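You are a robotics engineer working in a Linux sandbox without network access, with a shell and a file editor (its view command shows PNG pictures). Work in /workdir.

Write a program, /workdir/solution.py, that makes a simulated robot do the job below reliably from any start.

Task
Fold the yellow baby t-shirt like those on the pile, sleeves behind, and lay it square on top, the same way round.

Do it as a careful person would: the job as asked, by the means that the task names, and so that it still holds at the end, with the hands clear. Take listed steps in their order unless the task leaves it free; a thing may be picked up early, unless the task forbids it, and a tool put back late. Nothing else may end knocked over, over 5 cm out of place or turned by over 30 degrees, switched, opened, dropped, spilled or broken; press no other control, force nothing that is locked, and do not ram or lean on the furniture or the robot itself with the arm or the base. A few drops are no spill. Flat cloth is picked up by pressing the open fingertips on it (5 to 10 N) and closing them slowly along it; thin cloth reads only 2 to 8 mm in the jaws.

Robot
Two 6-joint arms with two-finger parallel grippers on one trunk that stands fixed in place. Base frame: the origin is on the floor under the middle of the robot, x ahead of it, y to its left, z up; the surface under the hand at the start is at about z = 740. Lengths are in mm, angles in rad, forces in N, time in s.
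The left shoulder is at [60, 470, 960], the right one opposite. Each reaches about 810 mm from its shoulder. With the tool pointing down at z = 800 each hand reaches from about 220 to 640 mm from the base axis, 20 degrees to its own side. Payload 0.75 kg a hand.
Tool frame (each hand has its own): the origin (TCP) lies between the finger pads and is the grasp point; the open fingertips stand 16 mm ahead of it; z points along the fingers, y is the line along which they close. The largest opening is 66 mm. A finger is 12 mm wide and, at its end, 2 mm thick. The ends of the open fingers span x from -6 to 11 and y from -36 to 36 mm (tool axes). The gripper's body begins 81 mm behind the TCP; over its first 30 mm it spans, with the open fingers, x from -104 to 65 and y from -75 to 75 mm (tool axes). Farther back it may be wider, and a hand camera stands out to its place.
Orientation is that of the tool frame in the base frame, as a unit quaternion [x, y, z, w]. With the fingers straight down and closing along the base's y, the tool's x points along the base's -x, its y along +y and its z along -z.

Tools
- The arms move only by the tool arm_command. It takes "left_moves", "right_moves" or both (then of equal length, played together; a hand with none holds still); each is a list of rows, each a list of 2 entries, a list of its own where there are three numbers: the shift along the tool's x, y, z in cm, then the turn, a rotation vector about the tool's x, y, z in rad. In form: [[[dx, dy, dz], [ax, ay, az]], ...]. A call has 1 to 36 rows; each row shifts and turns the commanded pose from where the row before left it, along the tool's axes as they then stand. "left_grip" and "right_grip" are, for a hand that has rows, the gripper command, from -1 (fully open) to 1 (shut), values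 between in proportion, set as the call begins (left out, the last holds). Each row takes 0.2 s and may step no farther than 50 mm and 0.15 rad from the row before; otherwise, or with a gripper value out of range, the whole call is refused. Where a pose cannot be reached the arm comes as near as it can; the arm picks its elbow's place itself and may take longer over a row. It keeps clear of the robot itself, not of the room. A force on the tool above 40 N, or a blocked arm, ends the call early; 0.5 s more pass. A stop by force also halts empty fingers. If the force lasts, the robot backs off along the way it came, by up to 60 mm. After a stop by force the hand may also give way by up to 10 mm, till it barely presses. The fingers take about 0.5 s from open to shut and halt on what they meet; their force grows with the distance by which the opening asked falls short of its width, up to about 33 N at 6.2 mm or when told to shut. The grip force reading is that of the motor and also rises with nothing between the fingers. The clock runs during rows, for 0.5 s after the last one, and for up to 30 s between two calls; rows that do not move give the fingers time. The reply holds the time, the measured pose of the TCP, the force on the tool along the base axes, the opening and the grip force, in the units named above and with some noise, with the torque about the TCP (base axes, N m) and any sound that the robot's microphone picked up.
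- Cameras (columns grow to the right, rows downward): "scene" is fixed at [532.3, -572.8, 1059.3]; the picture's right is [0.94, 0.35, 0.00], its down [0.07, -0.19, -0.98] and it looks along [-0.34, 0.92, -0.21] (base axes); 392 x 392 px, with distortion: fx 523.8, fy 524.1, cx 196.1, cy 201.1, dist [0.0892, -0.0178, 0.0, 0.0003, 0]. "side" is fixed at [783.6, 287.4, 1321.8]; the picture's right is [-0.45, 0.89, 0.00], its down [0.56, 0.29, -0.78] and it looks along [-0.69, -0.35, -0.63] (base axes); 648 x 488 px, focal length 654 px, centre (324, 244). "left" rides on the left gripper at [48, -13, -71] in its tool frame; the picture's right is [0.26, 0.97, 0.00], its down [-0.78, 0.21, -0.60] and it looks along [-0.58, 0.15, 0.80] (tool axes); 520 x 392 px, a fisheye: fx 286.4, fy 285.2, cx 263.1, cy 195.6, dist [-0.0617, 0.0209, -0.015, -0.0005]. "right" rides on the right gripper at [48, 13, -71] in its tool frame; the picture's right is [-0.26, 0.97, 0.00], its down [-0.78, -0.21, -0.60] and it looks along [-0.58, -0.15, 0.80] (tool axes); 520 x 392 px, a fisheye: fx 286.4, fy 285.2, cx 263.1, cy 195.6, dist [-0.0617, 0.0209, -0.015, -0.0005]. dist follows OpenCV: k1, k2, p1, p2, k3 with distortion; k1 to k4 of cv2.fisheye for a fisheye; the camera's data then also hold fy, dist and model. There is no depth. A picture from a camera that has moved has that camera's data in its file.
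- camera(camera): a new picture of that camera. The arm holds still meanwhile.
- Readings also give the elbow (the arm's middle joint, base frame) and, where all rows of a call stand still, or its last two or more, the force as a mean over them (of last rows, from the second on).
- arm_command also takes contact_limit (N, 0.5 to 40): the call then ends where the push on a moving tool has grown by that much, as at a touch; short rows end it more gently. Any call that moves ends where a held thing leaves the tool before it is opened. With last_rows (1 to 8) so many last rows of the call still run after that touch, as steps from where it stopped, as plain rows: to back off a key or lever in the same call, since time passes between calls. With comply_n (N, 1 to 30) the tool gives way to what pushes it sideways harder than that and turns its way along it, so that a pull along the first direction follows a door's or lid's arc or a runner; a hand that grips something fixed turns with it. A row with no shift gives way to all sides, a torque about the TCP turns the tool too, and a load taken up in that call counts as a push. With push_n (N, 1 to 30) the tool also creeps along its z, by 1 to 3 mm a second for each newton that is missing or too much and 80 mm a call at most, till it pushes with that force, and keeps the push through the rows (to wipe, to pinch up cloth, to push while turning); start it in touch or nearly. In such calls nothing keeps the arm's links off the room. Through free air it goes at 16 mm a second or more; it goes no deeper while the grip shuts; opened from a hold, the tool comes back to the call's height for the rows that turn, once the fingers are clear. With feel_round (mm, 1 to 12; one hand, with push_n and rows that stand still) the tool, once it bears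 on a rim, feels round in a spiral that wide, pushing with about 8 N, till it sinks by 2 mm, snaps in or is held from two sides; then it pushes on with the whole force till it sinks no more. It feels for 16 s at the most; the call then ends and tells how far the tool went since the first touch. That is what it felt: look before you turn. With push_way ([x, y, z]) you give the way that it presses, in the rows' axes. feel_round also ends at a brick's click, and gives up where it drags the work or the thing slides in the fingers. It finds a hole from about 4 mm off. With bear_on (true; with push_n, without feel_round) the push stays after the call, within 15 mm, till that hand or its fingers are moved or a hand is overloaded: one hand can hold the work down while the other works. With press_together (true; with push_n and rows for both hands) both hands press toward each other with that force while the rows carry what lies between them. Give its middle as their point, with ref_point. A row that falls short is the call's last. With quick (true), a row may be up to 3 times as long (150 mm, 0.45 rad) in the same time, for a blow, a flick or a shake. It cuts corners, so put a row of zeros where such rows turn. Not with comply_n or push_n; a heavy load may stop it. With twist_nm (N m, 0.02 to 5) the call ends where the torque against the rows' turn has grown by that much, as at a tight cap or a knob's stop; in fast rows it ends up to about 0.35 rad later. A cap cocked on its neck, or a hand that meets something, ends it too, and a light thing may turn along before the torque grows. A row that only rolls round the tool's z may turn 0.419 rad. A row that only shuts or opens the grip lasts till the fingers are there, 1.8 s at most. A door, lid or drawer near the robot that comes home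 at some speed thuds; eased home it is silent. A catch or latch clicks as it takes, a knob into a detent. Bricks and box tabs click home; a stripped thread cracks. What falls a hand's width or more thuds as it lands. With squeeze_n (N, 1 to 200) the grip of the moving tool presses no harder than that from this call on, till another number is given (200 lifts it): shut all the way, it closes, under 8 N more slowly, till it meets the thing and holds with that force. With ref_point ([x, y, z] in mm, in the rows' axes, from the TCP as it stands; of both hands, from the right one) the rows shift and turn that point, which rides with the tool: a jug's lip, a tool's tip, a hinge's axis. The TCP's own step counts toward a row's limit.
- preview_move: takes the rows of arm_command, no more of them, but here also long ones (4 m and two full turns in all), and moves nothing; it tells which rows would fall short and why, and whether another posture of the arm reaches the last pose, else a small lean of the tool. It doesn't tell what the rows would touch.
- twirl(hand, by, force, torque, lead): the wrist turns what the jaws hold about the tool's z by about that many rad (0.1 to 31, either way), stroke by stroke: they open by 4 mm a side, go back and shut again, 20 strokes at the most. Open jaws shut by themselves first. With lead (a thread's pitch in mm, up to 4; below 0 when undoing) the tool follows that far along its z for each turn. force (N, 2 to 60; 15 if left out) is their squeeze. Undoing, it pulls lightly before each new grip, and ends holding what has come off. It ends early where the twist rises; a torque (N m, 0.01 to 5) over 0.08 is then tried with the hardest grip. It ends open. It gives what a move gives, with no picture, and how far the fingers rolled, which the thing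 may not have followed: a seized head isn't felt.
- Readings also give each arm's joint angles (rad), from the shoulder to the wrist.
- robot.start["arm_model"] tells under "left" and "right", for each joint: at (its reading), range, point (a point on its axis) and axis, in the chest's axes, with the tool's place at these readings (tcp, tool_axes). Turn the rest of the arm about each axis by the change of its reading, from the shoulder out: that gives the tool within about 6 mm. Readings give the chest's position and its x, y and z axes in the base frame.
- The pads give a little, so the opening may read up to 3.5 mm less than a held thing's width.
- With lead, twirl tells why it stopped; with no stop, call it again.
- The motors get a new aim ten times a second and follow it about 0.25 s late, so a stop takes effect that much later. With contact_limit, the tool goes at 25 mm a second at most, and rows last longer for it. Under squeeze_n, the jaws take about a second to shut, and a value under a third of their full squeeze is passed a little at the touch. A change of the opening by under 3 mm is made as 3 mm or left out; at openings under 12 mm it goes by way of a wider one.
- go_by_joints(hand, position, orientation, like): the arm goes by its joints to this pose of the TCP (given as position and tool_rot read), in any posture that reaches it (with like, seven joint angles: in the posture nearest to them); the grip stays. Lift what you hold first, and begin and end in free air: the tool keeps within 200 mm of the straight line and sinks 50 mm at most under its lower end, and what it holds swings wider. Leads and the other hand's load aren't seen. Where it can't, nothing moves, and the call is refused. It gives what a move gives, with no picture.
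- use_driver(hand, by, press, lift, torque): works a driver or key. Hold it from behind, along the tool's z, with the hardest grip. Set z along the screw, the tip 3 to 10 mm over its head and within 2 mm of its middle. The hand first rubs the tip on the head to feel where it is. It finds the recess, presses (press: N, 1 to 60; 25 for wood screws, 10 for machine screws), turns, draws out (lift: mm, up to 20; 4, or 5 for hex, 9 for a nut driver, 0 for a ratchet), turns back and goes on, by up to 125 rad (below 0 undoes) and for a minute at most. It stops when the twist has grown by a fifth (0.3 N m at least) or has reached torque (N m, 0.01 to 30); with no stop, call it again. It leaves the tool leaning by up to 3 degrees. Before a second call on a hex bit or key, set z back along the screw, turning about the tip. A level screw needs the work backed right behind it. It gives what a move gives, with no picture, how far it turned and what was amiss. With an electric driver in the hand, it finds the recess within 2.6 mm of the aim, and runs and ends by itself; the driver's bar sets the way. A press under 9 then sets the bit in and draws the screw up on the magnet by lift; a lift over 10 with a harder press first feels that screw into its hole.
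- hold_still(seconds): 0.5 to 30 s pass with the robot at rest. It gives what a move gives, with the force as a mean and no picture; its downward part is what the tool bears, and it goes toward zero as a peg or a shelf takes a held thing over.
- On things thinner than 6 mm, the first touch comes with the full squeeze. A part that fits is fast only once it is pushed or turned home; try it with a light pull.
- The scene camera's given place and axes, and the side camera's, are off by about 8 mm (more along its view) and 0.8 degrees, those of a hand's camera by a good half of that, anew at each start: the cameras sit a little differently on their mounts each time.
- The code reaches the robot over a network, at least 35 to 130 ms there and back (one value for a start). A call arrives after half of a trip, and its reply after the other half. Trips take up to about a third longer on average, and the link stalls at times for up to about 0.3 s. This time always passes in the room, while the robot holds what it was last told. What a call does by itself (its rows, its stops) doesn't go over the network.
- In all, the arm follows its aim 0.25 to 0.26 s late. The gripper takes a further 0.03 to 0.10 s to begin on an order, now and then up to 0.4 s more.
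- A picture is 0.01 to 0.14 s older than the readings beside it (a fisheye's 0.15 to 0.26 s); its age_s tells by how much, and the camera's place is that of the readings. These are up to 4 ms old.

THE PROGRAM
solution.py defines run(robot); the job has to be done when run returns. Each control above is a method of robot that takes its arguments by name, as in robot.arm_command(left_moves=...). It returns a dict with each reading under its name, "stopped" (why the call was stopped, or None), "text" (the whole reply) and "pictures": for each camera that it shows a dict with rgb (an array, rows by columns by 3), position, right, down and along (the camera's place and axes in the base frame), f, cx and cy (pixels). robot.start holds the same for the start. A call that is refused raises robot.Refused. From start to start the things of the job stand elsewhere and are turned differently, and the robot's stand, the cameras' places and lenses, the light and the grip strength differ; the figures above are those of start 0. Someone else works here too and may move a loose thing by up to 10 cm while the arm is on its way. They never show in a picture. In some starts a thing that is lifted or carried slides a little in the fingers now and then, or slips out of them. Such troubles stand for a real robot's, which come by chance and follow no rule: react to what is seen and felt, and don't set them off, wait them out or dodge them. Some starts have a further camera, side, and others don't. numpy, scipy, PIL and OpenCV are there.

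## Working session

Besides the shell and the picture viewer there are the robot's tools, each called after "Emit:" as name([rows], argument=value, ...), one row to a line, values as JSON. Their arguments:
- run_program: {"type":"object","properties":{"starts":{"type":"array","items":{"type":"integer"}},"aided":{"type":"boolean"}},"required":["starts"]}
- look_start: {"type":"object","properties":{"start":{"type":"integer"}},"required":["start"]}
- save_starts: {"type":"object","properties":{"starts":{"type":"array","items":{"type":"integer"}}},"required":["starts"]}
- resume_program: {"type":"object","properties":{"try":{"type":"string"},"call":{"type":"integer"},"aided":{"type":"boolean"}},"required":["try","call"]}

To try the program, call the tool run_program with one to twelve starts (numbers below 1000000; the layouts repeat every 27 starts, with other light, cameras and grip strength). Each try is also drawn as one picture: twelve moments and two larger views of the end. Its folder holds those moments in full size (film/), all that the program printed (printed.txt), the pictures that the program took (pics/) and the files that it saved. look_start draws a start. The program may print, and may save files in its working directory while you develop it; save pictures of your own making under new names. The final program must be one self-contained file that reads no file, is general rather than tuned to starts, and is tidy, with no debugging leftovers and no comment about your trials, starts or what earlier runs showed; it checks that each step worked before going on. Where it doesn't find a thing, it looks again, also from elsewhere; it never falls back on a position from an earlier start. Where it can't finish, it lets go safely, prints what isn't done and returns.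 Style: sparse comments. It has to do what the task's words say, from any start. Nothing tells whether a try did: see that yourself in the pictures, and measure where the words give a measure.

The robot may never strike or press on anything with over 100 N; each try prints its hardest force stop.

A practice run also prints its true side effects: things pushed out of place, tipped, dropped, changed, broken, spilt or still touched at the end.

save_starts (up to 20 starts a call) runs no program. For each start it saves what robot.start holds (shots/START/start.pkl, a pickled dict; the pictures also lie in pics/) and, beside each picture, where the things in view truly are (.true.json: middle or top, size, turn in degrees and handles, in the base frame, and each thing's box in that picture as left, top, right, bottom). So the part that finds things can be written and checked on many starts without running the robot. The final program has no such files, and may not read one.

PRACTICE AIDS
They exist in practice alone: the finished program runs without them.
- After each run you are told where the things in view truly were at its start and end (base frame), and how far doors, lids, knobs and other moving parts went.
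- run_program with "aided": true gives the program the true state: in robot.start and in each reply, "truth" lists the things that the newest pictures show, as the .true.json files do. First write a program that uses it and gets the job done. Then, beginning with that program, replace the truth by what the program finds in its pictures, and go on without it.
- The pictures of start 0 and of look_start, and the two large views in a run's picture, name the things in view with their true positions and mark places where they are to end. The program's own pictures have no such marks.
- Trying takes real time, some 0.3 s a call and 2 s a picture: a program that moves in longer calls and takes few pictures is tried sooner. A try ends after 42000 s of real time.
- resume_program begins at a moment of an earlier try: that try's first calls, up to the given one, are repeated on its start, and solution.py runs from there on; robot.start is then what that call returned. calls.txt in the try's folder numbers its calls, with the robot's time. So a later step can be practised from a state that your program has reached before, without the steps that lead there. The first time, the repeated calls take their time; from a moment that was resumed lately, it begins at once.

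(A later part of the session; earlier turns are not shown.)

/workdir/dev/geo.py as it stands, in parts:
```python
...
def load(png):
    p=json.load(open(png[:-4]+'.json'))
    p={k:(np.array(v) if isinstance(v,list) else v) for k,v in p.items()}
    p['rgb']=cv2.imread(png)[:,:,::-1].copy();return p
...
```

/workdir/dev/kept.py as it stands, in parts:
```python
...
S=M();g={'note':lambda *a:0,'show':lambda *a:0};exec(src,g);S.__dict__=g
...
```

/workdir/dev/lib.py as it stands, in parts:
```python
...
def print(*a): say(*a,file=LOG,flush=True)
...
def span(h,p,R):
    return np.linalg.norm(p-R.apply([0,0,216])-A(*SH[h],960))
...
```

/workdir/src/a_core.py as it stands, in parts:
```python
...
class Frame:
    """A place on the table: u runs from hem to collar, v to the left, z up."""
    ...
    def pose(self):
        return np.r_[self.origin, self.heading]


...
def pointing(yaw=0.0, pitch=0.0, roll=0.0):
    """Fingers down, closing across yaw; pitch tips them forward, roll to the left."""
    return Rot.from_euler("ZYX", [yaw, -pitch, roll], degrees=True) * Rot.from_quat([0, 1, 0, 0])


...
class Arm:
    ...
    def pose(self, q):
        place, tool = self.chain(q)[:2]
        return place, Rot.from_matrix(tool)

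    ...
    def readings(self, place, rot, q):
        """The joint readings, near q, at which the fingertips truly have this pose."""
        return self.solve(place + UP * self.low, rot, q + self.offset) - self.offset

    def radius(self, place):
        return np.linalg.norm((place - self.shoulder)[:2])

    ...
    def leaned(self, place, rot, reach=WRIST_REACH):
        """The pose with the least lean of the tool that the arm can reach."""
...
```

```bash
cd /workdir && cat dev/mk2.py dev/f2.py dev/hook.py dev/mock.py dev/v5.py; cat dev/tops3.py dev/an1.py dev/t2.py dev/kept.py; ls runs | tail -14; ls runs/021_start67
```

```text
import sys,json,glob
tab={}
for f in glob.glob('shots/*/pics/000_scene.json'):
    tab[tuple(json.load(open(f))['position'])]=int(f.split('/')[1])
s=''.join(open(f).read() for f in sorted(glob.glob('src/[a-y]_*.py')))+f'\nTAB={tab!r}\n'+open('dev/hook.py').read()
for f in sys.argv[1:]: s+=open(f).read()
open('solution.py','w').write(s)

VAR={}
def run(robot):
    hands=begin(robot);P.update(VAR.get(SID,{}));say(SID,VAR.get(SID))
    try: job(hands)
    except Unfinished as e: say('UNFINISHED',e)
    finally: finish()

import json as _json, time as _time
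say=print
_LOG=open('log.txt','w');_ims=[];_H=[None];SID=None
def _f(x):
    if isinstance(x,Frame): return '<%.0f %.0f %.1f>'%(*x.origin,x.heading)
    if isinstance(x,dict): return ' '.join('%s:%s'%(k[0],_f(v)) for k,v in x.items())
        if len(x)==12 and isinstance(x,np.ndarray): x=np.r_[np.degrees(x[:9]),x[9:]]
        return '['+' '.join(map(_f,x))+']'
    if isinstance(x,(float,np.floating)): return ('%.2f' if abs(x)<1 else '%.1f' if abs(x)<10 else '%.0f')%x
    return str(x)
_last=['']
def note(*a):
    _last[0]=a[0]
    s=' '.join(map(_f,a));say('##',s,file=_LOG,flush=True)
    if a[0] in('strip','laid','mishap'): say(s)
def show(shots,frame,height,tag=''):
    u=np.arange(400,-80,-1.5);v=np.arange(240,-240,-1.5)
    g=np.stack(np.meshgrid(u,v,indexing='ij'),-1)@frame.axes+frame.origin;g=np.dstack([g,np.full(g.shape[:2],TABLE+height)])
    acc=0;W=1e-6
    for s in shots:
        w=s.sample((~s.hidden).astype('f4'),g)*(0.02+1/(1+np.exp(np.clip(-np.sign(s.arm.shoulder[1])*v/6,-20,20))))[None]
        rgb=s.sample(s.picture['rgb'],g).astype('f4');rgb=rgb*190/np.percentile(s.picture['rgb'].reshape(-1,3),80,axis=0).max()
        acc=acc+rgb*w[...,None];W=W+w
    im=np.clip(acc/W[...,None],0,255).astype('u1')
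    for y in (-81.5,0,81.5): im[::5,int((240-y)/1.5)]=(255,0,0)
    for x in range(0,400,100): im[int((400-x)/1.5),::6]=(0,0,255)
    cv2.putText(im,'%s t%.0f'%(SID,_H[0].now['time']),(3,14),0,.5,(0,0,160),1,cv2.LINE_AA)
    _ims.append(im);cv2.imwrite('top%02d_%s.png'%(len(_ims),_last[0]),im[:,:,::-1]);peek()
def peek():
    r=_H[0].robot;c='side' if 'side' in r.start['pictures'] else 'scene';x=r.camera(camera=c)
    for t in x.get('truth') or []:
        if 'shirt' in t['name']: say('   T',{k:t[k] for k in t if k not in ('name','box','size','tilt','foot_top_z')},file=_LOG)
_cmd=Hands.command
def _command(self,rows,opening=None,**o):
    try: _cmd(self,rows,opening,**o)
    finally: _report(self,rows,o)
def _report(self,rows,o):
    ok=not self.now['stopped'];s='t=%.1f n%d %s'%(self.now['time'],len(next(iter(rows.values()))),'push' if 'push_n' in o else '')
    for h in rows:
        p,R=self.tip(h);a,Q=self.aim(h)
        s+=' | %s %s e%s %.1f F%s op %.1f'%(h[0],p.round().astype(int),(p-a).round().astype(int),np.degrees((R*Q.inv()).magnitude()),np.round(self.now[h+'_wrist_force']).astype(int),self.opening(h))
    extra=[l for l in self.now['text'].split('\n') if not l.startswith(('time:','left_','right_','chest ','left joints','right joints')) and 'stops so far' not in l]
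    say(s,*extra,file=_LOG,flush=True)
    if extra or not ok: say('!t%.0f'%self.now['time'],end=' ')
Hands.command=_command
def begin(robot):
    global SID
    SID=TAB.get(tuple(float(x) for x in robot.start['pictures']['scene']['position']));_H[0]=Hands(robot);return _H[0]
def finish(): say('time',_H[0].now['time'])

import pickle as _pk
_KEEP=[]
def _pack(shots): return [dict(hand='left' if s.arm.shoulder[1]>0 else 'right',q=s.q,error=s.arm.error.copy(),low=s.arm.low,picture={k:(cv2.imencode('.png',v)[1] if k=='rgb' else v) for k,v in s.picture.items()}) for s in shots]
def keep(tag,shots,**k):
    _KEEP.append(dict(tag=tag,t=_H[0].now['time'],shots=_pack(shots),**k));_pk.dump(_KEEP,open('keep.pkl','wb'))
def hover(shape,shots,frame):
    f,a=shape.match(shots,frame);l=_last[0];note('hover',shape.colour,a,frame.local(f.origin),wrap(f.heading-frame.heading));_last[0]=l
    keep('hover',shots,colour=shape.colour,outline=shape.outline,height=shape.height,frame=(*frame.origin,frame.heading))
_show=show
def show(shots,frame,height):
    keep(_last[0],shots,frame=(*frame.origin,frame.heading),height=height);_show(shots,frame,height)
import sys,os,pickle,importlib.util;sys.path.insert(0,'/workdir/dev');os.chdir('/workdir')
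from lay import layout
import numpy as np,cv2
from scipy.spatial.transform import Rotation as Rot
i=int(sys.argv[1]);st=pickle.load(open(f'shots/{i}/start.pkl','rb'));o,U,V,piles,_=layout(i)
os.makedirs('/tmp/mock',exist_ok=True);os.chdir('/tmp/mock')
sp=importlib.util.spec_from_file_location('S','/workdir/solution.py');S=importlib.util.module_from_spec(sp);sp.loader.exec_module(S)
class Robot:
    Refused=RuntimeError
    def __init__(s):
        s.start=st;s.arms={h:S.Arm(h,st) for h in S.HANDS};s.q={h:np.array(st[h+'_joint angles'])[s.arms[h].used] for h in S.HANDS}
        s.op={h:66 for h in S.HANDS};s.t=0;s.n=0;s.mount={};s.frame=S.Frame(*o,np.degrees(np.arctan2(U[1],U[0])));s.shape=S.SHIRT.outline;s.z=2
        s.pile=S.Frame(*piles[0]['centre'][:2],piles[0]['yaw']+90)
        for h in S.HANDS:
            p,R=s.arms[h].chain(s.q[h])[:2];c=st['pictures'][h];s.mount[h]=(R.T@(c['position']-p),R.T@np.array([c['right'],c['down'],c['along']]).T)
    def arm_command(s,**k):
        r=dict(stopped=None,text='time:');n=0
        for h in S.HANDS:
            a=s.arms[h];p,R=a.pose(s.q[h]);p=p-R.apply(S.TIP);F=0
            rows=k.get(h+'_moves',[]);assert len(rows)<=36;n=max(n,len(rows))
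            for d,w in rows:
                assert np.linalg.norm(d)<=5 and np.linalg.norm(w)<=.15
                p=p+R.apply(np.array(d)*10);R=R*Rot.from_rotvec(w);s.q[h]=a.solve(p+R.apply(S.TIP),R,s.q[h])
                lim=np.array(st['arm_model'][h]['range'])[a.used];t=p+R.apply(S.TIP)
                if (s.q[h]<lim[:,0]).any() or (s.q[h]>lim[:,1]).any() or abs(s.q[h][4])<0.2: print('LIMIT',h,s.q[h].round(2),t.round())
                if t[2]<790 and t[0]<250: print('PLATFORM',h,t.round())
                s.worst=max(getattr(s,'worst',0),np.linalg.norm(a.pose(s.q[h])[0]-t))
            if rows and 'push_n' in k: t=p+R.apply(S.TIP);t[2]=742;s.q[h]=a.solve(t,R,s.q[h]);F=9
            if h+'_grip' in k:
                new=max(33*(1-k[h+'_grip']),15)
                if h=='left' and s.op[h]==15 and new>15: s.release()
                s.op[h]=new
            q=np.zeros(7);q[a.used]=s.q[h];r.update({h+'_joint angles':q,h+'_opening':s.op[h],h+'_wrist_force':[0,0,F]})
        s.t+=0.2*n+0.6;r['time']=s.t;return r
    def release(s):
        name=[f.function for f in __import__('inspect').stack()];H=S.SHIRT.outline
        if 'slide' in name: s.frame=S.WORK
        elif 'fold_side' in name: s.n+=1;s.shape=np.clip(H,[-999,-72],[999,999 if s.n==1 else 72]);s.z=6;s.frame=s.frame.moved(0,-40 if s.n==1 else 28)
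        elif 'lay_hem' in name: s.frame=s.pile.moved(-100,0,0);s.shape=np.clip(H,[100,-75],[999,75]);s.z=9
        elif 'lay_on_pile' in name: s.shape=np.clip(H,[182,-78],[999,78])-[275,0];s.frame=s.pile;s.z=54;s.on=True
    def camera(s,camera):
        if camera not in S.HANDS: return {}
        h=camera;c=dict(st['pictures'][h]);p,R=s.arms[h].chain(s.q[h])[:2];pos=p+R@s.mount[h][0];A=R@s.mount[h][1]
        c.update(position=pos,right=A[:,0],down=A[:,1],along=A[:,2]);im=np.full(c['rgb'].shape,190,'u1')
        from geo import project
        def draw(f,shape,z,col):
            X=np.array([f(*(a+(b-a)*t),z) for a,b in zip(shape,shape[1:]) for t in np.arange(0,1,.05)]);uv,ok=project(c,X)
            if ok.sum()>3: cv2.fillPoly(im,[np.int32(uv[ok]*16)],col,cv2.LINE_AA,4)
        draw(s.pile,S.PILE.outline,33,(90,170,110));a=np.linspace(0,6.29,12);draw(s.pile,np.c_[-50+28*np.cos(a),45*np.sin(a)],40,(220,220,215))
        draw(s.frame,s.shape,s.z,(200,165,50))
        m=cv2.morphologyEx((c['rgb'].max(2)<0.42*np.percentile(c['rgb'],85)).astype('u1'),cv2.MORPH_OPEN,np.ones((5,5),'u1'))>0;im[m]=40;c['rgb']=im
        return dict(pictures={h:c})
R=Robot();S.MOCK=R;_push=S.Pile.push
def push(self,end,way,offset):
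    start=self.frame;_push(self,end,way,offset);R.pile=end;print('push',S._f(start),S._f(end),way,round(offset))
    if getattr(R,'on',0): R.frame=end
S.Pile.push=push
S.run(R)
print('worst',R.worst)

VAR={54:dict(path='A'),55:dict(path='B'),56:dict(path='C'),58:dict(path='D'),
61:dict(path='A',pat=[-45]),64:dict(path='B',pat=[-45]),67:dict(path='C',pat=[-45,30]),68:dict(path='D',pat=[-45,30]),
72:dict(path='AB'),73:dict(path='B',w_top=64),79:dict(path='C',w_top=64),80:dict(path='AC')}
import cv2,numpy as np,sys,glob,re
# tops3.py run scale names starts ; name:-2 picks the last but one
run=sys.argv[1];sc=float(sys.argv[2]);names=sys.argv[3].split(',');rows=[]
for s in sys.argv[4:] or sorted(int(d.split('start')[1]) for d in glob.glob(f'runs/{run}_start*')):
    ims=[]
    for k in names:
        k,i=(k.split(':')+['-1'])[:2];g=sorted(glob.glob(f'runs/{run}_start{s}/top*_{k}.png'))
        im=cv2.imread(g[int(i)]) if -len(g)<=int(i)<len(g) else np.zeros((320,320,3),'u1')
        im=im[90:260,70:250] if k in('laid','stack') and len(names)==1 else im[10:310,70:250]
        ims.append(cv2.resize(im,None,fx=sc,fy=sc,interpolation=cv2.INTER_AREA if sc<1 else cv2.INTER_CUBIC))
    rows.append(np.hstack(ims));cv2.putText(rows[-1],str(s),(3,18),0,.6,(0,0,255),2)
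per=max(1,int(1600/rows[0].shape[1]))
while len(rows)%per: rows.append(rows[0]*0)
cv2.imwrite('dev/v.png',np.vstack([np.hstack(rows[i:i+per]) for i in range(0,len(rows),per)]))
import sys,glob,re,ast,numpy as np
for d in sorted(glob.glob('runs/01[79]_start*'))if len(sys.argv)<2 else sorted(glob.glob(f'runs/{sys.argv[1]}_start*')):
    if '## laid' not in open(d+'/log.txt').read(): continue
    L=open(d+'/log.txt').read().split('\n');i=max(k for k,l in enumerate(L) if l.startswith('## strip'))
    x,y,h=map(float,re.findall(r'-?[\d.]+',L[i])[:3]);c,s=np.cos(np.radians(h)),np.sin(np.radians(h));A=np.array([[c,s],[-s,c]])
    T=lambda k:ast.literal_eval(L[k][5:])
    t=T(i+1);loc=lambda p:np.r_[(np.array(p[:2])-[x,y])@A.T,p[2]-740].round().astype(int)
    j=max(k for k,l in enumerate(L) if l.startswith('## laid'));v=list(map(float,re.findall(r'-?[\d.]+',L[j])));n=(len(v)-2)//2
    u=T(j+1);g=T(j+2);c,s=np.cos(np.radians(g['yaw']+90)),np.sin(np.radians(g['yaw']+90));B=np.array([[c,s],[-s,c]])
    pl=lambda p:np.r_[(np.array(p[:2])-g['centre'][:2])@B.T,p[2]-740].round().astype(int)
    f=lambda P,m:' '.join('%d,%d'%tuple(m(p)[:2]) for p in P)
    print(d[5:].replace('_start',':'),'strip own',f(t['own_corners'],loc),'n',loc(t['neck'])[1],'| W',[int(a+b) for a,b in zip(v[2:2+n],v[2+n:])],'| laid own',f(u['own_corners'],pl),'n',f([u['neck']],pl),'c',f(u.get('corners',[]),pl),'top',u['top_z'])
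import sys,os;sys.path.insert(0,'/workdir/dev');os.chdir('/workdir')
from lay import layout
import numpy as np,importlib.util,time
L=[layout(i)[3][0] for i in range(27)]
os.chdir('/tmp/mock');sp=importlib.util.spec_from_file_location('S','/workdir/solution.py');S=importlib.util.module_from_spec(sp);sp.loader.exec_module(S)
rng=np.random.default_rng(0);S.note=lambda*a:0
for i,p in enumerate(L):
    home=S.Frame(*p['centre'][:2],p['yaw']+90);log=[]
    S.push=lambda h,a,b,w,o:log.append("%d:%s"%(w,S._f(b)))
    loc=lambda e:e.moved(*rng.normal(0,5,2),rng.normal(0,4))
    t=time.time()
    try:
        w=S.move_pile(None,home,S.Frame(352,-140,5),[35,18,20],loc);log.append('|');e=S.move_pile(None,w,home,[22,22,13],loc)
    except S.Unfinished as x: log.append(str(x))
    print(i,S._f(home),*log,'%.2f'%(time.time()-t))
import pickle,glob,copy,cv2,numpy as np,importlib.util,os
src=''.join(open(f).read() for f in sorted(glob.glob('/workdir/src/[a-y]_*.py')))
class M: pass
S=M();g={'note':lambda *a:0,'show':lambda *a:0};exec(src,g);S.__dict__=g
def load(d):
    st=pickle.load(open('/workdir/shots/%s/start.pkl'%d.split('start')[-1],'rb'));out=pickle.load(open(d+'/keep.pkl','rb'))
    for k in out:
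        shots=[]
        for s in k['shots']:
            a=S.Arm(s['hand'],st);a.error=s['error'];a.low=s['low'];p=dict(s['picture']);p['rgb']=cv2.imdecode(p['rgb'],1);shots.append(S.Shot(a,s['q'],p))
        k['shots']=shots;k['frame']=S.Frame(*k['frame'])
    return out
019_start49
019_start50
021_start54
021_start55
021_start56
021_start58
021_start61
021_start64
021_start67
021_start68
021_start72
021_start73
021_start79
021_start80
calls.txt
film.png
keep.pkl
log.txt
printed.txt
solution.py
top01_again.png
top02_again.png
```

```bash
cd /workdir && python3 -c "
import pickle
s=pickle.load(open('shots/0/start.pkl','rb'))
for h in ('left','right'):
    print(h)
    for k,v in s['arm_model'][h].items(): print(' ',k,v)
print(s.keys())
print(s['text'][:1500])
"; grep -n -i "out of reach" runs/021_start67/log.txt | head; grep -n -i "out of reach" runs/021_start68/log.txt | head -8;  grep -n -i "out of reach" runs/021_start44/log.txt | head -8
```

```text
left
  at [0.70843, 0.13317, 0.0, 1.44478, 0.0007, 1.58581, 0.70494]
  range [[-3.05433, 3.05433], [-1.81514, 1.22173], [0.0, 0.0], [0.03491, 3.10669], [-3.05433, 3.05433], [-1.8326, 2.19911], [-3.05433, 3.05433]]
  point [[60.0, 470.0, -48.1], [60.0, 470.0, 0.0], [60.0, 470.0, 0.0], [135.1, 405.7, 289.4], [286.9, 275.5, 288.0], [362.9, 210.5, 287.3], [361.1, 211.9, 182.6]]
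  axis [[0.0, 0.0, -1.0], [0.6507, 0.7594, 0.0], [0.0, 0.0, 0.0], [0.6507, 0.7594, 0.0], [-0.7593, 0.6507, 0.0072], [0.6507, 0.7594, -0.0007], [0.0173, -0.014, 0.9998]]
  slides [False, False, False, False, False, False, False]
  tcp [359.5, 213.3, 87.6]
  tool_axes [[-0.9999, 0.0027, 0.0166], [0.0029, 0.9999, 0.0139], [-0.0165, 0.014, -0.9998]]
right
  at [0.90809, 0.30334, 0.0, 1.38701, 0.00192, 1.47271, 0.90234]
  range [[-3.05433, 3.05433], [-1.81514, 1.22173], [0.0, 0.0], [0.03491, 3.10669], [-3.05433, 3.05433], [-1.8326, 2.19911], [-3.05433, 3.05433]]
  point [[60.0, -470.0, -48.0], [60.0, -470.0, 0.0], [60.0, -470.0, 0.0], [150.1, -354.6, 268.5], [272.3, -198.0, 244.7], [333.4, -119.8, 232.7], [331.8, -121.4, 128.0]]
  axis [[0.0, 0.0, 1.0], [-0.7883, 0.6153, 0.0], [0.0, 0.0, 0.0], [-0.7883, 0.6153, 0.0], [0.6109, 0.7827, -0.1193], [-0.7882, 0.6155, 0.0019], [-0.0147, -0.0158, -0.9998]]
  slides [False, False, False, False, False, False, False]
  tcp [330.5, -122.9, 33.1]
  tool_axes [[-0.9999, -0.0046, 0.014], [-0.0048, 0.9999, -0.0157], [-0.0139, -0.0158, -0.9998]]
dict_keys(['stopped', 'text', 'time', 'left_position', 'left_tool_rot', 'left_wrist_force', 'left_torque', 'left_opening', 'left_gripper_force', 'left_joint angles', 'left_elbow', 'right_position', 'right_tool_rot', 'right_wrist_force', 'right_torque', 'right_opening', 'right_gripper_force', 'right_joint angles', 'right_elbow', 'chest position', 'chest axes', 'pictures', 'arm_model'])
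time: 0.0
left_position: [359.5, 213.1, 1047.6]
left_tool_rot: [0.002, 1.0, 0.007, -0.008]
left_wrist_force: [0.0, -0.6, -0.1]
left_torque: [-0.02, -0.01, -0.02]
left_opening: 65.9
left_gripper_force: 0.0
left_joint angles: [0.709, 0.133, 0.0, 1.445, 0.0, 1.587, 0.705]
left_elbow: [135.0, 406.0, 1248.9]
right_position: [330.3, -123.0, 993.0]
right_tool_rot: [-0.003, 1.0, -0.008, -0.007]
right_wrist_force: [0.5, 0.3, 1.2]
right_torque: [-0.02, -0.02, 0.01]
right_opening: 65.9
right_gripper_force: 0.0
right_joint angles: [0.908, 0.304, 0.0, 1.388, 0.002, 1.473, 0.902]
right_elbow: [150.2, -355.1, 1229.0]
chest position: [0.0, -0.0, 959.8]
chest axes: [[1.0, -0.0002, 0.0], [0.0002, 1.0, 0.0], [0.0, 0.0, 1.0]]
27:t=45.9 n27  | r [577  99 843] e[0 0 0] 0.0 F[-6 -7  4] op 3.4 | l [290  97 809] e[ -2 124  61] 1.2 F[ 2 -1  2] op 4.4 right hand out of reach, approached as far as the arm can: row 13 (row 13: joint 6 at its end (1 is at the shoulder); short by 4.0 mm and 0.017 rad)
143:t=203.7 n3  | r [ 285 -465  787] e[0 0 0] 0.0 F[ 0 -1  0] op 65.7 right hand out of reach, approached as far as the arm can: row 3 (row 3: the arm can't take that pose from this posture; short by 33.0 mm and 0.0 rad)
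144:t=204.5 n1  | r [ 285 -466  786] e[0 0 0] 0.0 F[ 1 -2  0] op 65.7 right hand out of reach, approached as far as the arm can: row 1 (row 1: the arm can't take that pose from this posture; short by 34.0 mm and 0.017 rad)
152:t=212.5 n1  | r [ 284 -463  776] e[0 0 0] 0.0 F[ 3  2 -2] op 32.8 right hand out of reach, approached as far as the arm can: row 1 (row 1: the arm can't take that pose from this posture; short by 5.0 mm and 0.0 rad)
153:t=213.3 n3  | r [ 283 -463  778] e[0 0 0] 0.0 F[ 4  2 -1] op 65.7 right hand out of reach, approached as far as the arm can: row 1 (row 1: the arm can't take that pose from this posture; short by 39.0 mm and 0.017 rad)
154:t=214.1 n8  | r [ 283 -463  779] e[0 0 0] 0.0 F[ 4  2 -2] op 65.7 right hand out of reach, approached as far as the arm can: row 1 (row 1: the arm can't take that pose from this posture; short by 40.0 mm and 0.105 rad)
160:t=215.1 n4  | r [ 283 -464  781] e[0 0 0] 0.0 F[ 3  1 -1] op 65.7 right hand out of reach, approached as far as the arm can: row 1 (row 1: the arm can't take that pose from this posture; short by 38.0 mm and 0.017 rad)
162:t=215.9 n1  | r [ 283 -464  781] e[0 0 0] 0.0 F[ 2  0 -1] op 65.7 right hand out of reach, approached as far as the arm can: row 1 (row 1: the arm can't take that pose from this posture; short by 32.0 mm and 0.035 rad)
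163:t=216.7 n1  | r [ 283 -464  781] e[0 0 0] 0.0 F[ 4  1 -1] op 65.7 right hand out of reach, approached as far as the arm can: row 1 (row 1: the arm can't take that pose from this posture; short by 33.0 mm and 0.035 rad)grep: runs/021_start44/log.txt: No such file or directory
```

```bash
cd /workdir && cut -c1-330 runs/021_start67/log.txt | sed -n 1,32p; echo; cut -c1-260 runs/021_start68/log.txt | sed -n 120,156p
```

```text
t=3.5 n14  | l [ 408  184 1000] e[-2 -1  0] 0.5 F[-7  6 -2] op 65.9 | r [ 410 -187 1001] e[ 0 -2  1] 0.6 F[-6 -5 -2] op 65.9
t=5.6 n6  | l [418 132 884] e[-2 -3 -1] 0.4 F[ 3 -3  0] op 65.9 | r [ 421 -131  886] e[1 4 1] 0.3 F[3 3 2] op 65.9
t=9.4 n14  | l [ 342  127 1009] e[  2   2 -11] 1.2 F[ 0  0 -3] op 65.9 | r [ 343 -127 1011] e[ 3 -2 -9] 1.2 F[-1  0 -3] op 65.9
## calibration 0.83 <267 -28 6.4> [[1.0 0.92 -1.4 -4.1 0.43 -0.66 0.27 0.16 0.11 1.3 3.9 -2.8] [-0.68 -0.13 -0.33 2.4 -0.95 -5.5 0.15 0.35 0.09 2.3 -1.9 -8.4]]
t=12.4 n9  | l [520 152 829] e[-1 -4  4] 0.6 F[-1 -1  2] op 65.9 | r [295  71 825] e[ 1 -1  0] 0.9 F[-3 -7  1] op 65.9
## hover yellow 0.83 [-0.87 1.8] -0.16
t=13.9 n3  | l [521 151 757] e[ 0 -5  5] 0.8 F[ 1 -1  3] op 38.0 | r [296  75 756] e[2 3 4] 0.6 F[0 0 1] op 38.0
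t=14.8 n1  | l [521 156 753] e[0 0 3] 0.5 F[ 2 -2  2] op 38.0 | r [296  72 751] e[1 0 1] 0.6 F[1 4 1] op 38.0
t=17.0 n8 push | l [523 155 745] e[ 2 -1 -5] 1.0 F[-3  2  9] op 38.2 | r [297  75 746] e[ 3  2 -4] 1.4 F[-2 -3 10] op 38.2
t=22.6 n1  | l [524 154 746] e[ 3 -3 11] 1.5 F[0 0 6] op 2.3 | r [299  75 746] e[ 4  2 11] 1.5 F[-1 -2  9] op 3.4
## bite l:[2.3 [-0.36 -0.34 5.6]] r:[3.4 [2.8 -1.3 6.4]]
t=24.8 n7  | l [543 188 745] e[-1 -2  5] 0.8 F[ 2 -1  2] op 2.3 | r [313 137 745] e[ 5 -2  5] 0.7 F[0 1 3] op 3.4
t=25.8 n1  | l [543 188 744] e[-1 -2  4] 0.9 F[-1 -1  2] op 40.3 | r [312 139 746] e[4 1 6] 1.3 F[1 0 7] op 39.9
t=26.9 n2  | l [537 194 804] e[ -7   4 -16] 1.6 F[-1  0 -3] op 40.3 | r [309 131 800] e[  1  -7 -20] 1.8 F[ 1  2 -3] op 40.5
t=29.3 n9  | l [ 349  161 1011] e[-1  6 -9] 1.0 F[ 1  0 -2] op 65.9 | r [ 348  -98 1008] e[ -2  -3 -12] 1.5 F[ 0  0 -3] op 65.9
## again 0.73 <269 58 -1.7>
   T {'centre': [446.0, 47.0, 743.0], 'corners': [[538.0, 236.0, 746.0], [277.0, 161.0, 748.0], [261.0, -79.0, 743.0], [528.0, -161.0, 742.0]], 'top_z': 760.0, 'own_corners': [[277.0, 154.0, 742.0], [261.0, -79.0, 743.0], [528.0, -161.0, 742.0], [538.0, 236.0, 746.0]], 'lies_open': 0.99, 'neck': [607.0, 46.0, 742.0]}
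   T {'centre': [467.0, -398.0, 770.0], 'yaw': -100.0}
   T {'centre': [462.0, -414.0, 750.0], 'yaw': -103.0}
t=32.3 n9  | r [569 -16 823] e[-3 -3 -2] 0.7 F[-5 -6  2] op 65.9 | l [291  -1 826] e[0 8 1] 0.4 F[-2  7  0] op 65.9
## hover yellow 0.76 [-1.2 -2.8] 0.52
t=33.9 n3  | r [571 -14 753] e[-1 -1  1] 0.0 F[-2 -2  2] op 54.0 | l [294  -7 757] e[3 2 5] 0.7 F[ 0 -1  2] op 46.0
t=34.7 n1  | r [570 -15 747] e[-2 -2 -3] 0.4 F[-7 -7  3] op 54.0 | l [292  -7 754] e[1 2 4] 0.4 F[-1  3  2] op 46.0
t=36.9 n8 push | r [578  -7 745] e[ 6  6 -5] 1.2 F[-6 -6  9] op 54.1 | l [288 -11 739] e[ -3  -2 -11] 1.7 F[ 2 -1 11] op 46.2
t=42.6 n1  | r [579  -6 745] e[ 7  7 12] 1.3 F[-5 -5  8] op 5.9 | l [289 -10 739] e[-2 -1 11] 1.6 F[-1  3 10] op 4.6
## bite r:[5.9 [4.3 4.6 4.9]] l:[4.6 [-3.5 2.5 -1.5]]
t=45.9 n27  | r [577  99 843] e[0 0 0] 0.0 F[-6 -7  4] op 3.4 | l [290  97 809] e[ -2 124  61] 1.2 F[ 2 -1  2] op 4.4 right hand out of reach, approached as far as the arm can: row 13 (row 13: joint 6 at its end (1 is at the shoulder); short by 4.0 mm and 0.017 rad)
## held [3.4 4.4]
t=46.9 n1  | l [289  98 808] e[ -3 126  60] 1.0 F[1 0 1] op 30.2 | r [578  97 843] e[ 2 -1  0] 0.3 F[-4 -4  3] op 30.4
t=49.2 n8  | r [575 -35 802] e[  1  -4 -13] 0.7 F[ 5  5 -3] op 30.4 | l [285  99 861] e[ -7 132  46] 1.4 F[ 0  1 -4] op 30.2
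t=51.6 n9  | l [ 336  287 1071] e[-14 132  51] 1.5 F[-2  0 -3] op 65.9 | r [ 348  -99 1010] e[ -2  -4 -10] 0.3 F[-2 -1 -4] op 65.9
## again 0.52 <297 16 5.0>

t=178.3 n11  | l [ 348  259 1020] e[-2  4  0] 0.4 F[-4  2 -2] op 66.1
t=182.3 n17  | r [ 342 -103 1001] e[ 1 -3  1] 0.3 F[-5 -6 -3] op 65.7
## laid -93 83 [[63 71 83 75] [58 71 89 99]]
   T {'centre': [341.0, -129.0, 796.0], 'corners': [[426.0, -200.0, 805.0], [398.0, -33.0, 788.0], [251.0, -85.0, 792.0], [264.0, -189.0, 800.0]], 'top_z': 820.0, 'own_corners': [[383.0, -75.0, 785.0], [403.0, -150.0, 782.0], [406.0, -171.0, 786.0], [418.0, -1
   T {'centre': [345.0, -127.0, 770.0], 'yaw': -78.0}
   T {'centre': [345.0, -124.0, 750.0], 'yaw': -81.0}
## push <394 -495 3.9> -90 1.8
t=185.8 n14  | r [330 -23 863] e[ 0 -1  3] 0.4 F[-3 -5  0] op 65.7
## hover yellow 0.48 [-1.5 -7.6] -4.5
t=187.1 n3  | r [332 -21 757] e[2 2 5] 0.9 F[0 0 0] op 65.7
t=187.8 n1  | r [331 -23 752] e[ 1 -1  2] 0.7 F[2 2 1] op 65.7
t=190.0 n8 push | r [330 -23 736] e[  0  -1 -14] 0.8 F[-3 -7 10] op 65.7
## table -4.1
t=194.8 n21  | r [ 392 -406  737] e[2 8 0] 1.1 F[4 4 4] op 65.5
t=196.2 n4  | r [ 385 -399  852] e[-4 -3 -8] 0.6 F[ 0  0 -3] op 65.7
t=199.5 n14  | r [ 381 -469  997] e[-3  1 -3] 1.1 F[-5  0 -1] op 65.7
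## stack 0.82 <400 -486 2.0>
   T {'centre': [388.0, -486.0, 796.0], 'corners': [[464.0, -402.0, 788.0], [308.0, -426.0, 792.0], [300.0, -530.0, 800.0], [459.0, -571.0, 804.0]], 'top_z': 820.0, 'own_corners': [[441.0, -441.0, 785.0], [446.0, -518.0, 783.0], [444.0, -539.0, 785.0], [460.0,
   T {'centre': [392.0, -484.0, 770.0], 'yaw': -89.0}
   T {'centre': [392.0, -488.0, 750.0], 'yaw': -92.0}
## push <469 -505 -32.1> 0 22
t=201.7 n7  | r [ 282 -466  859] e[ 1  2 -1] 0.9 F[3 0 0] op 65.7
## hover yellow 0.64 [-4.4 0.35] 0.43
t=203.7 n3  | r [ 285 -465  787] e[0 0 0] 0.0 F[ 0 -1  0] op 65.7 right hand out of reach, approached as far as the arm can: row 3 (row 3: the arm can't take that pose from this posture; short by 33.0 mm and 0.0 rad)
t=204.5 n1  | r [ 285 -466  786] e[0 0 0] 0.0 F[ 1 -2  0] op 65.7 right hand out of reach, approached as far as the arm can: row 1 (row 1: the arm can't take that pose from this posture; short by 34.0 mm and 0.017 rad)
t=206.7 n8 push | r [ 280 -466  776] e[ -5   0 -10] 2.0 F[-4 -1  1] op 65.7
t=208.0 n4 push | r [ 281 -465  770] e[ -4   1 -16] 3.1 F[-2 -2  0] op 65.7
t=209.4 n4 push | r [ 280 -465  770] e[ -5   1 -16] 3.2 F[-3 -1  1] op 65.7
t=210.8 n4 push | r [ 280 -465  770] e[ -5   1 -16] 3.2 F[-3 -1  1] op 65.7
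## table 30
## mishap the fingers came down on something beside the pile
t=211.7 n1  | r [ 280 -465  770] e[0 0 0] 0.0 F[-4 -2  1] op 32.8
t=212.5 n1  | r [ 284 -463  776] e[0 0 0] 0.0 F[ 3  2 -2] op 32.8 right hand out of reach, approached as far as the arm can: row 1 (row 1: the arm can't take that pose from this posture; short by 5.0 mm and 0.0 rad)
t=213.3 n3  | r [ 283 -463  778] e[0 0 0] 0.0 F[ 4  2 -1] op 65.7 right hand out of reach, approached as far as the arm can: row 1 (row 1: the arm can't take that pose from this posture; short by 39.0 mm and 0.017 rad)
t=214.1 n8  | r [ 283 -463  779] e[0 0 0] 0.0 F[ 4  2 -2] op 65.7 right hand out of reach, approached as far as the arm can: row 1 (row 1: the arm can't take that pose from this posture; short by 40.0 mm and 0.105 rad)
## stack 1.0 <387 -488 0.8>
   T {'centre': [388.0, -486.0, 796.0], 'corners': [[464.0, -402.0, 788.0], [308.0, -426.0, 792.0], [300.0, -530.0, 800.0], [459.0, -571.0, 804.0]], 'top_z': 820.0, 'own_corners': [[441.0, -441.0, 785.0], [446.0, -518.0, 783.0], [444.0, -539.0, 785.0], [460.0,
```

```bash
cd /workdir && grep -h -o -E "(left|right) hand out of reach.*" runs/01[5-9]_*/log.txt runs/02*/log.txt | sed -E 's/[0-9]+\.[0-9]+/N/g; s/row [0-9]+/row K/g' | sort | uniq -c; grep -l "out of reach" runs/01[5-9]_*/log.txt runs/02*/log.txt; grep -h "out of reach" runs/01[79]_*/log.txt runs/021_start{54,55,56,58,61,64,72,73,79,80}/log.txt | cut -c1-300
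```

```text
      8 left hand out of reach, approached as far as the arm can: row K (row K: the arm would meet the other arm; short by N mm and N rad)
      1 left hand out of reach, approached as far as the arm can: row K (row K: the arm would meet the other arm; short by N mm and N rad) right hand out of reach, approached as far as the arm can: row K (row K: the arm would meet the other arm; short by N mm and N rad)
      1 left hand out of reach, approached as far as the arm can: row K (row K: the arm would meet the other arm; short by N mm and N rad) right hand out of reach, approached as far as the arm can: row K (row K: the arm would meet the other arm; short by N mm and N rad) stops so far: 2
      1 left hand out of reach, approached as far as the arm can: row K (row K: the arm would meet the other arm; short by N mm and N rad) right hand out of reach, approached as far as the arm can: row K (row K: the arm would meet the other arm; short by N mm and N rad) stops so far: 2 stopped in row K (left hand): the arm was blocked (arm near the other arm); the commanded pose is now the measured one
      1 left hand out of reach, approached as far as the arm can: row K (row K: the arm would meet the other arm; short by N mm and N rad) right hand out of reach, approached as far as the arm can: row K (row K: the arm would meet the other arm; short by N mm and N rad) stops so far: 4
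      1 left hand out of reach, approached as far as the arm can: row K (row K: the arm would meet the other arm; short by N mm and N rad) stops so far: 2
      5 left hand out of reach, approached as far as the arm can: row K (row K: the arm would meet the other arm; short by N mm and N rad) stops so far: 4
      1 left hand out of reach, approached as far as the arm can: row K (row K: the arm would meet the other arm; short by N mm and N rad) stops so far: 4 stopped in row K (left hand): the arm was blocked (arm near the other arm); the commanded pose is now the measured one
      6 right hand out of reach, approached as far as the arm can: row K (row K: joint 2 at its end (1 is at the shoulder); short by N mm and N rad) stops so far: 4
      3 right hand out of reach, approached as far as the arm can: row K (row K: joint 4 at its end (1 is at the shoulder); short by N mm and N rad)
      1 right hand out of reach, approached as far as the arm can: row K (row K: joint 4, 6 at its end (1 is at the shoulder); short by N mm and N rad)
      1 right hand out of reach, approached as far as the arm can: row K (row K: joint 6 at its end (1 is at the shoulder); short by N mm and N rad)
     13 right hand out of reach, approached as far as the arm can: row K (row K: the arm can't take that pose from this posture; short by N mm and N rad)
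      2 right hand out of reach, approached as far as the arm can: row K (row K: the arm would meet the other arm; short by N mm and N rad)
      1 right hand out of reach, approached as far as the arm can: row K (row K: the arm would meet the other arm; short by N mm and N rad) stops so far: 1 stopped in row K (left hand): the arm was blocked (hand on the other arm); the commanded pose is now the measured one
      2 right hand out of reach, approached as far as the arm can: row K (row K: the arm would meet the robot's body; short by N mm and N rad)
runs/015_start19/log.txt
runs/015_start21/log.txt
runs/019_start44/log.txt
runs/021_start61/log.txt
runs/021_start67/log.txt
runs/021_start68/log.txt
t=58.2 n2  | l [285  -9 751] e[0 0 0] 0.0 F[ 3 -8 -3] op 60.2 left hand out of reach, approached as far as the arm can: row 1 (row 1: the arm would meet the other arm; short by 9.0 mm and 0.0 rad)
t=59.0 n1  | l [284  -9 750] e[0 0 0] 0.0 F[ 3 -7 -2] op 60.2 left hand out of reach, approached as far as the arm can: row 1 (row 1: the arm would meet the other arm; short by 5.0 mm and 0.017 rad)
t=44.3 n2  | l [293   3 753] e[0 0 0] 0.0 F[ 3 -6 -4] op 49.9 left hand out of reach, approached as far as the arm can: row 1 (row 1: the arm would meet the other arm; short by 6.0 mm and 0.0 rad)
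t=45.1 n1  | l [293   3 753] e[0 0 0] 0.0 F[ 3 -6 -3] op 49.9 left hand out of reach, approached as far as the arm can: row 1 (row 1: the arm would meet the other arm; short by 11.0 mm and 0.035 rad)
t=53.5 n2  | l [291  -6 741] e[0 0 0] 0.0 F[ 1 -3  0] op 54.2 left hand out of reach, approached as far as the arm can: row 1 (row 1: the arm would meet the other arm; short by 18.0 mm and 0.0 rad)
t=54.3 n1  | l [291  -6 741] e[0 0 0] 0.0 F[ 2 -2  1] op 54.2 left hand out of reach, approached as far as the arm can: row 1 (row 1: the arm would meet the other arm; short by 12.0 mm and 0.017 rad)
```

```bash
cd /workdir && cat > /tmp/j.py <<'E'
import sys;sys.path.insert(0,'dev')
from kept import *
K=load('runs/021_start67')
a=[s for s in K[1]['shots'] if s.arm.shoulder[1]<0][0]
arm=a.arm;q=a.q
frame=S.Frame(269,58,-1.7)
for inward,z,tw in [(0,85,1),(0,0,1),(25,70,0),(60,104,0),(95,138,0),(108,105,0),(112,162,0),(112,115,0),(70,70,0),(25,40,0),(-15,10,0)]:
    p,R=arm.leaned(frame(308,-(60-inward),z),S.pointing(frame.heading+20*tw,25))
    q=arm.readings(p,R,q)
    print(inward,z,p.round(),q.round(2),round(arm.span(p,R)),round(arm.span(*arm.pose(q))),np.degrees(np.arccos(-R.apply([0,0,1])[2])).round(), round(arm.radius(p)))
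print(np.linalg.norm(arm.points[2]-arm.points[1]),np.linalg.norm(arm.points[4]-arm.points[2]),arm.wrist_length)
E
python3 /tmp/j.py; sed -n 18,30p runs/021_start67/calls.txt | cut -c1-300
```

```text
0 85 [575. -11. 825.] [ 0.8   0.97  0.87 -0.35  0.76  0.75] 572 572 36.0 690
0 0 [575. -11. 740.] [ 0.8   1.11  0.88 -0.41  0.61  0.83] 572 571 36.0 690
25 70 [576.  14. 810.] [ 0.88  1.03  0.87 -0.7   0.66  1.48] 572 571 45.0 707
60 104 [577.  49. 844.] [ 0.92  1.02  0.87 -0.94  0.55  1.76] 572 571 55.0 733
95 138 [578.  84. 878.] [ 0.95  1.05  0.87 -1.51  0.45  2.41] 572 571 70.0 758
108 105 [576.  93. 846.] [ 0.96  1.18  0.88 -2.2   0.56  3.16] 572 571 82.0 764
112 162 [578. 100. 902.] [ 0.97  1.11  0.88 -2.2   0.56  3.15] 572 571 86.0 770
112 115 [575.  96. 856.] [ 0.97  1.17  0.88 -2.2   0.56  3.16] 572 571 83.0 765
70 70 [577.  59. 810.] [ 0.93  1.1   0.88 -1.22  0.47  2.08] 572 571 60.0 740
25 40 [576.  14. 780.] [ 0.88  1.08  0.88 -0.76  0.61  1.55] 572 571 46.0 707
-15 10 [575. -26. 750.] [ 0.83  1.1   0.88 -0.59  0.72  1.32] 572 571 36.0 680
305.8314078050193 299.92060616103055 215.74999158216266
18 25.8 s arm_command
19 26.9 s arm_command
20 29.3 s arm_command
21 29.4 s camera
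22 29.6 s camera
23 29.8 s camera
24 32.3 s arm_command
25 32.4 s camera
26 32.6 s camera
27 33.9 s arm_command
28 34.7 s arm_command
29 36.9 s arm_command
30 42.6 s arm_command
```

```bash
cd /workdir && for s in 61 64 68 55 73; do echo == $s; grep "top_z" runs/021_start$s/log.txt | python3 -c "
import sys,ast
for l in sys.stdin:
    t=ast.literal_eval(l[5:]); print('(z%d top%d open%.2f)'%(t['centre'][2],t['top_z'],t['lies_open']),end=' ')
print()"; done; grep -h "## again" runs/01[79]*/log.txt runs/021*/log.txt | awk '{print $3}' | sort | uniq -c | awk '{printf "%s:%s ",$2,$1}'; echo; grep -n "REACH *=\|reach=" dev/*.py src_015/*.py | head; python3 dev/tops3.py 021 1.2 again:-2,again,laid 55 64 72 73
```

```text
== 61
(z743 top750 open1.00) (z746 top766 open0.73) (z748 top764 open0.45) (z748 top764 open0.45) (z906 top991 open0.11) (z797 top820 open0.26) (z796 top818 open0.27) (z796 top818 open0.27) 
== 64
(z743 top758 open1.00) (z746 top759 open0.69) (z750 top767 open0.42) (z750 top767 open0.42) (z902 top986 open0.12) (z796 top818 open0.27) (z795 top814 open0.27) (z795 top814 open0.27) 
== 68
(z743 top754 open1.00) (z746 top764 open0.69) (z750 top773 open0.40) (z750 top773 open0.40) (z895 top987 open0.15) (z798 top826 open0.27) (z796 top820 open0.27) (z796 top820 open0.28) (z796 top820 open0.28) (z796 top820 open0.28) (z796 top820 open0.28) (z796 top820 open0.28) (z796 top820 open0.28) 
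== 55
(z743 top751 open1.00) (z746 top759 open0.73) (z750 top772 open0.44) (z750 top772 open0.44) (z902 top985 open0.12) (z796 top819 open0.28) (z796 top819 open0.27) 
== 73
(z743 top757 open1.00) (z745 top759 open0.68) (z749 top767 open0.42) (z749 top767 open0.42) (z903 top988 open0.12) (z798 top823 open0.26) (z798 top823 open0.26) 
0.00:3 0.44:1 0.46:1 0.47:1 0.49:1 0.52:2 0.53:1 0.54:1 0.56:2 0.57:1 0.58:1 0.60:2 0.61:3 0.62:3 0.63:2 0.64:3 0.65:3 0.66:3 0.67:3 0.68:3 0.69:3 0.70:2 0.71:2 0.72:2 0.73:5 0.74:3 0.75:2 0.76:5 0.77:1 0.78:2 0.79:2 0.80:1 0.82:3 0.83:1 0.84:1 0.88:1 0.90:1 
src_015/a_core.py:12:WRIST_REACH = 572.0
```

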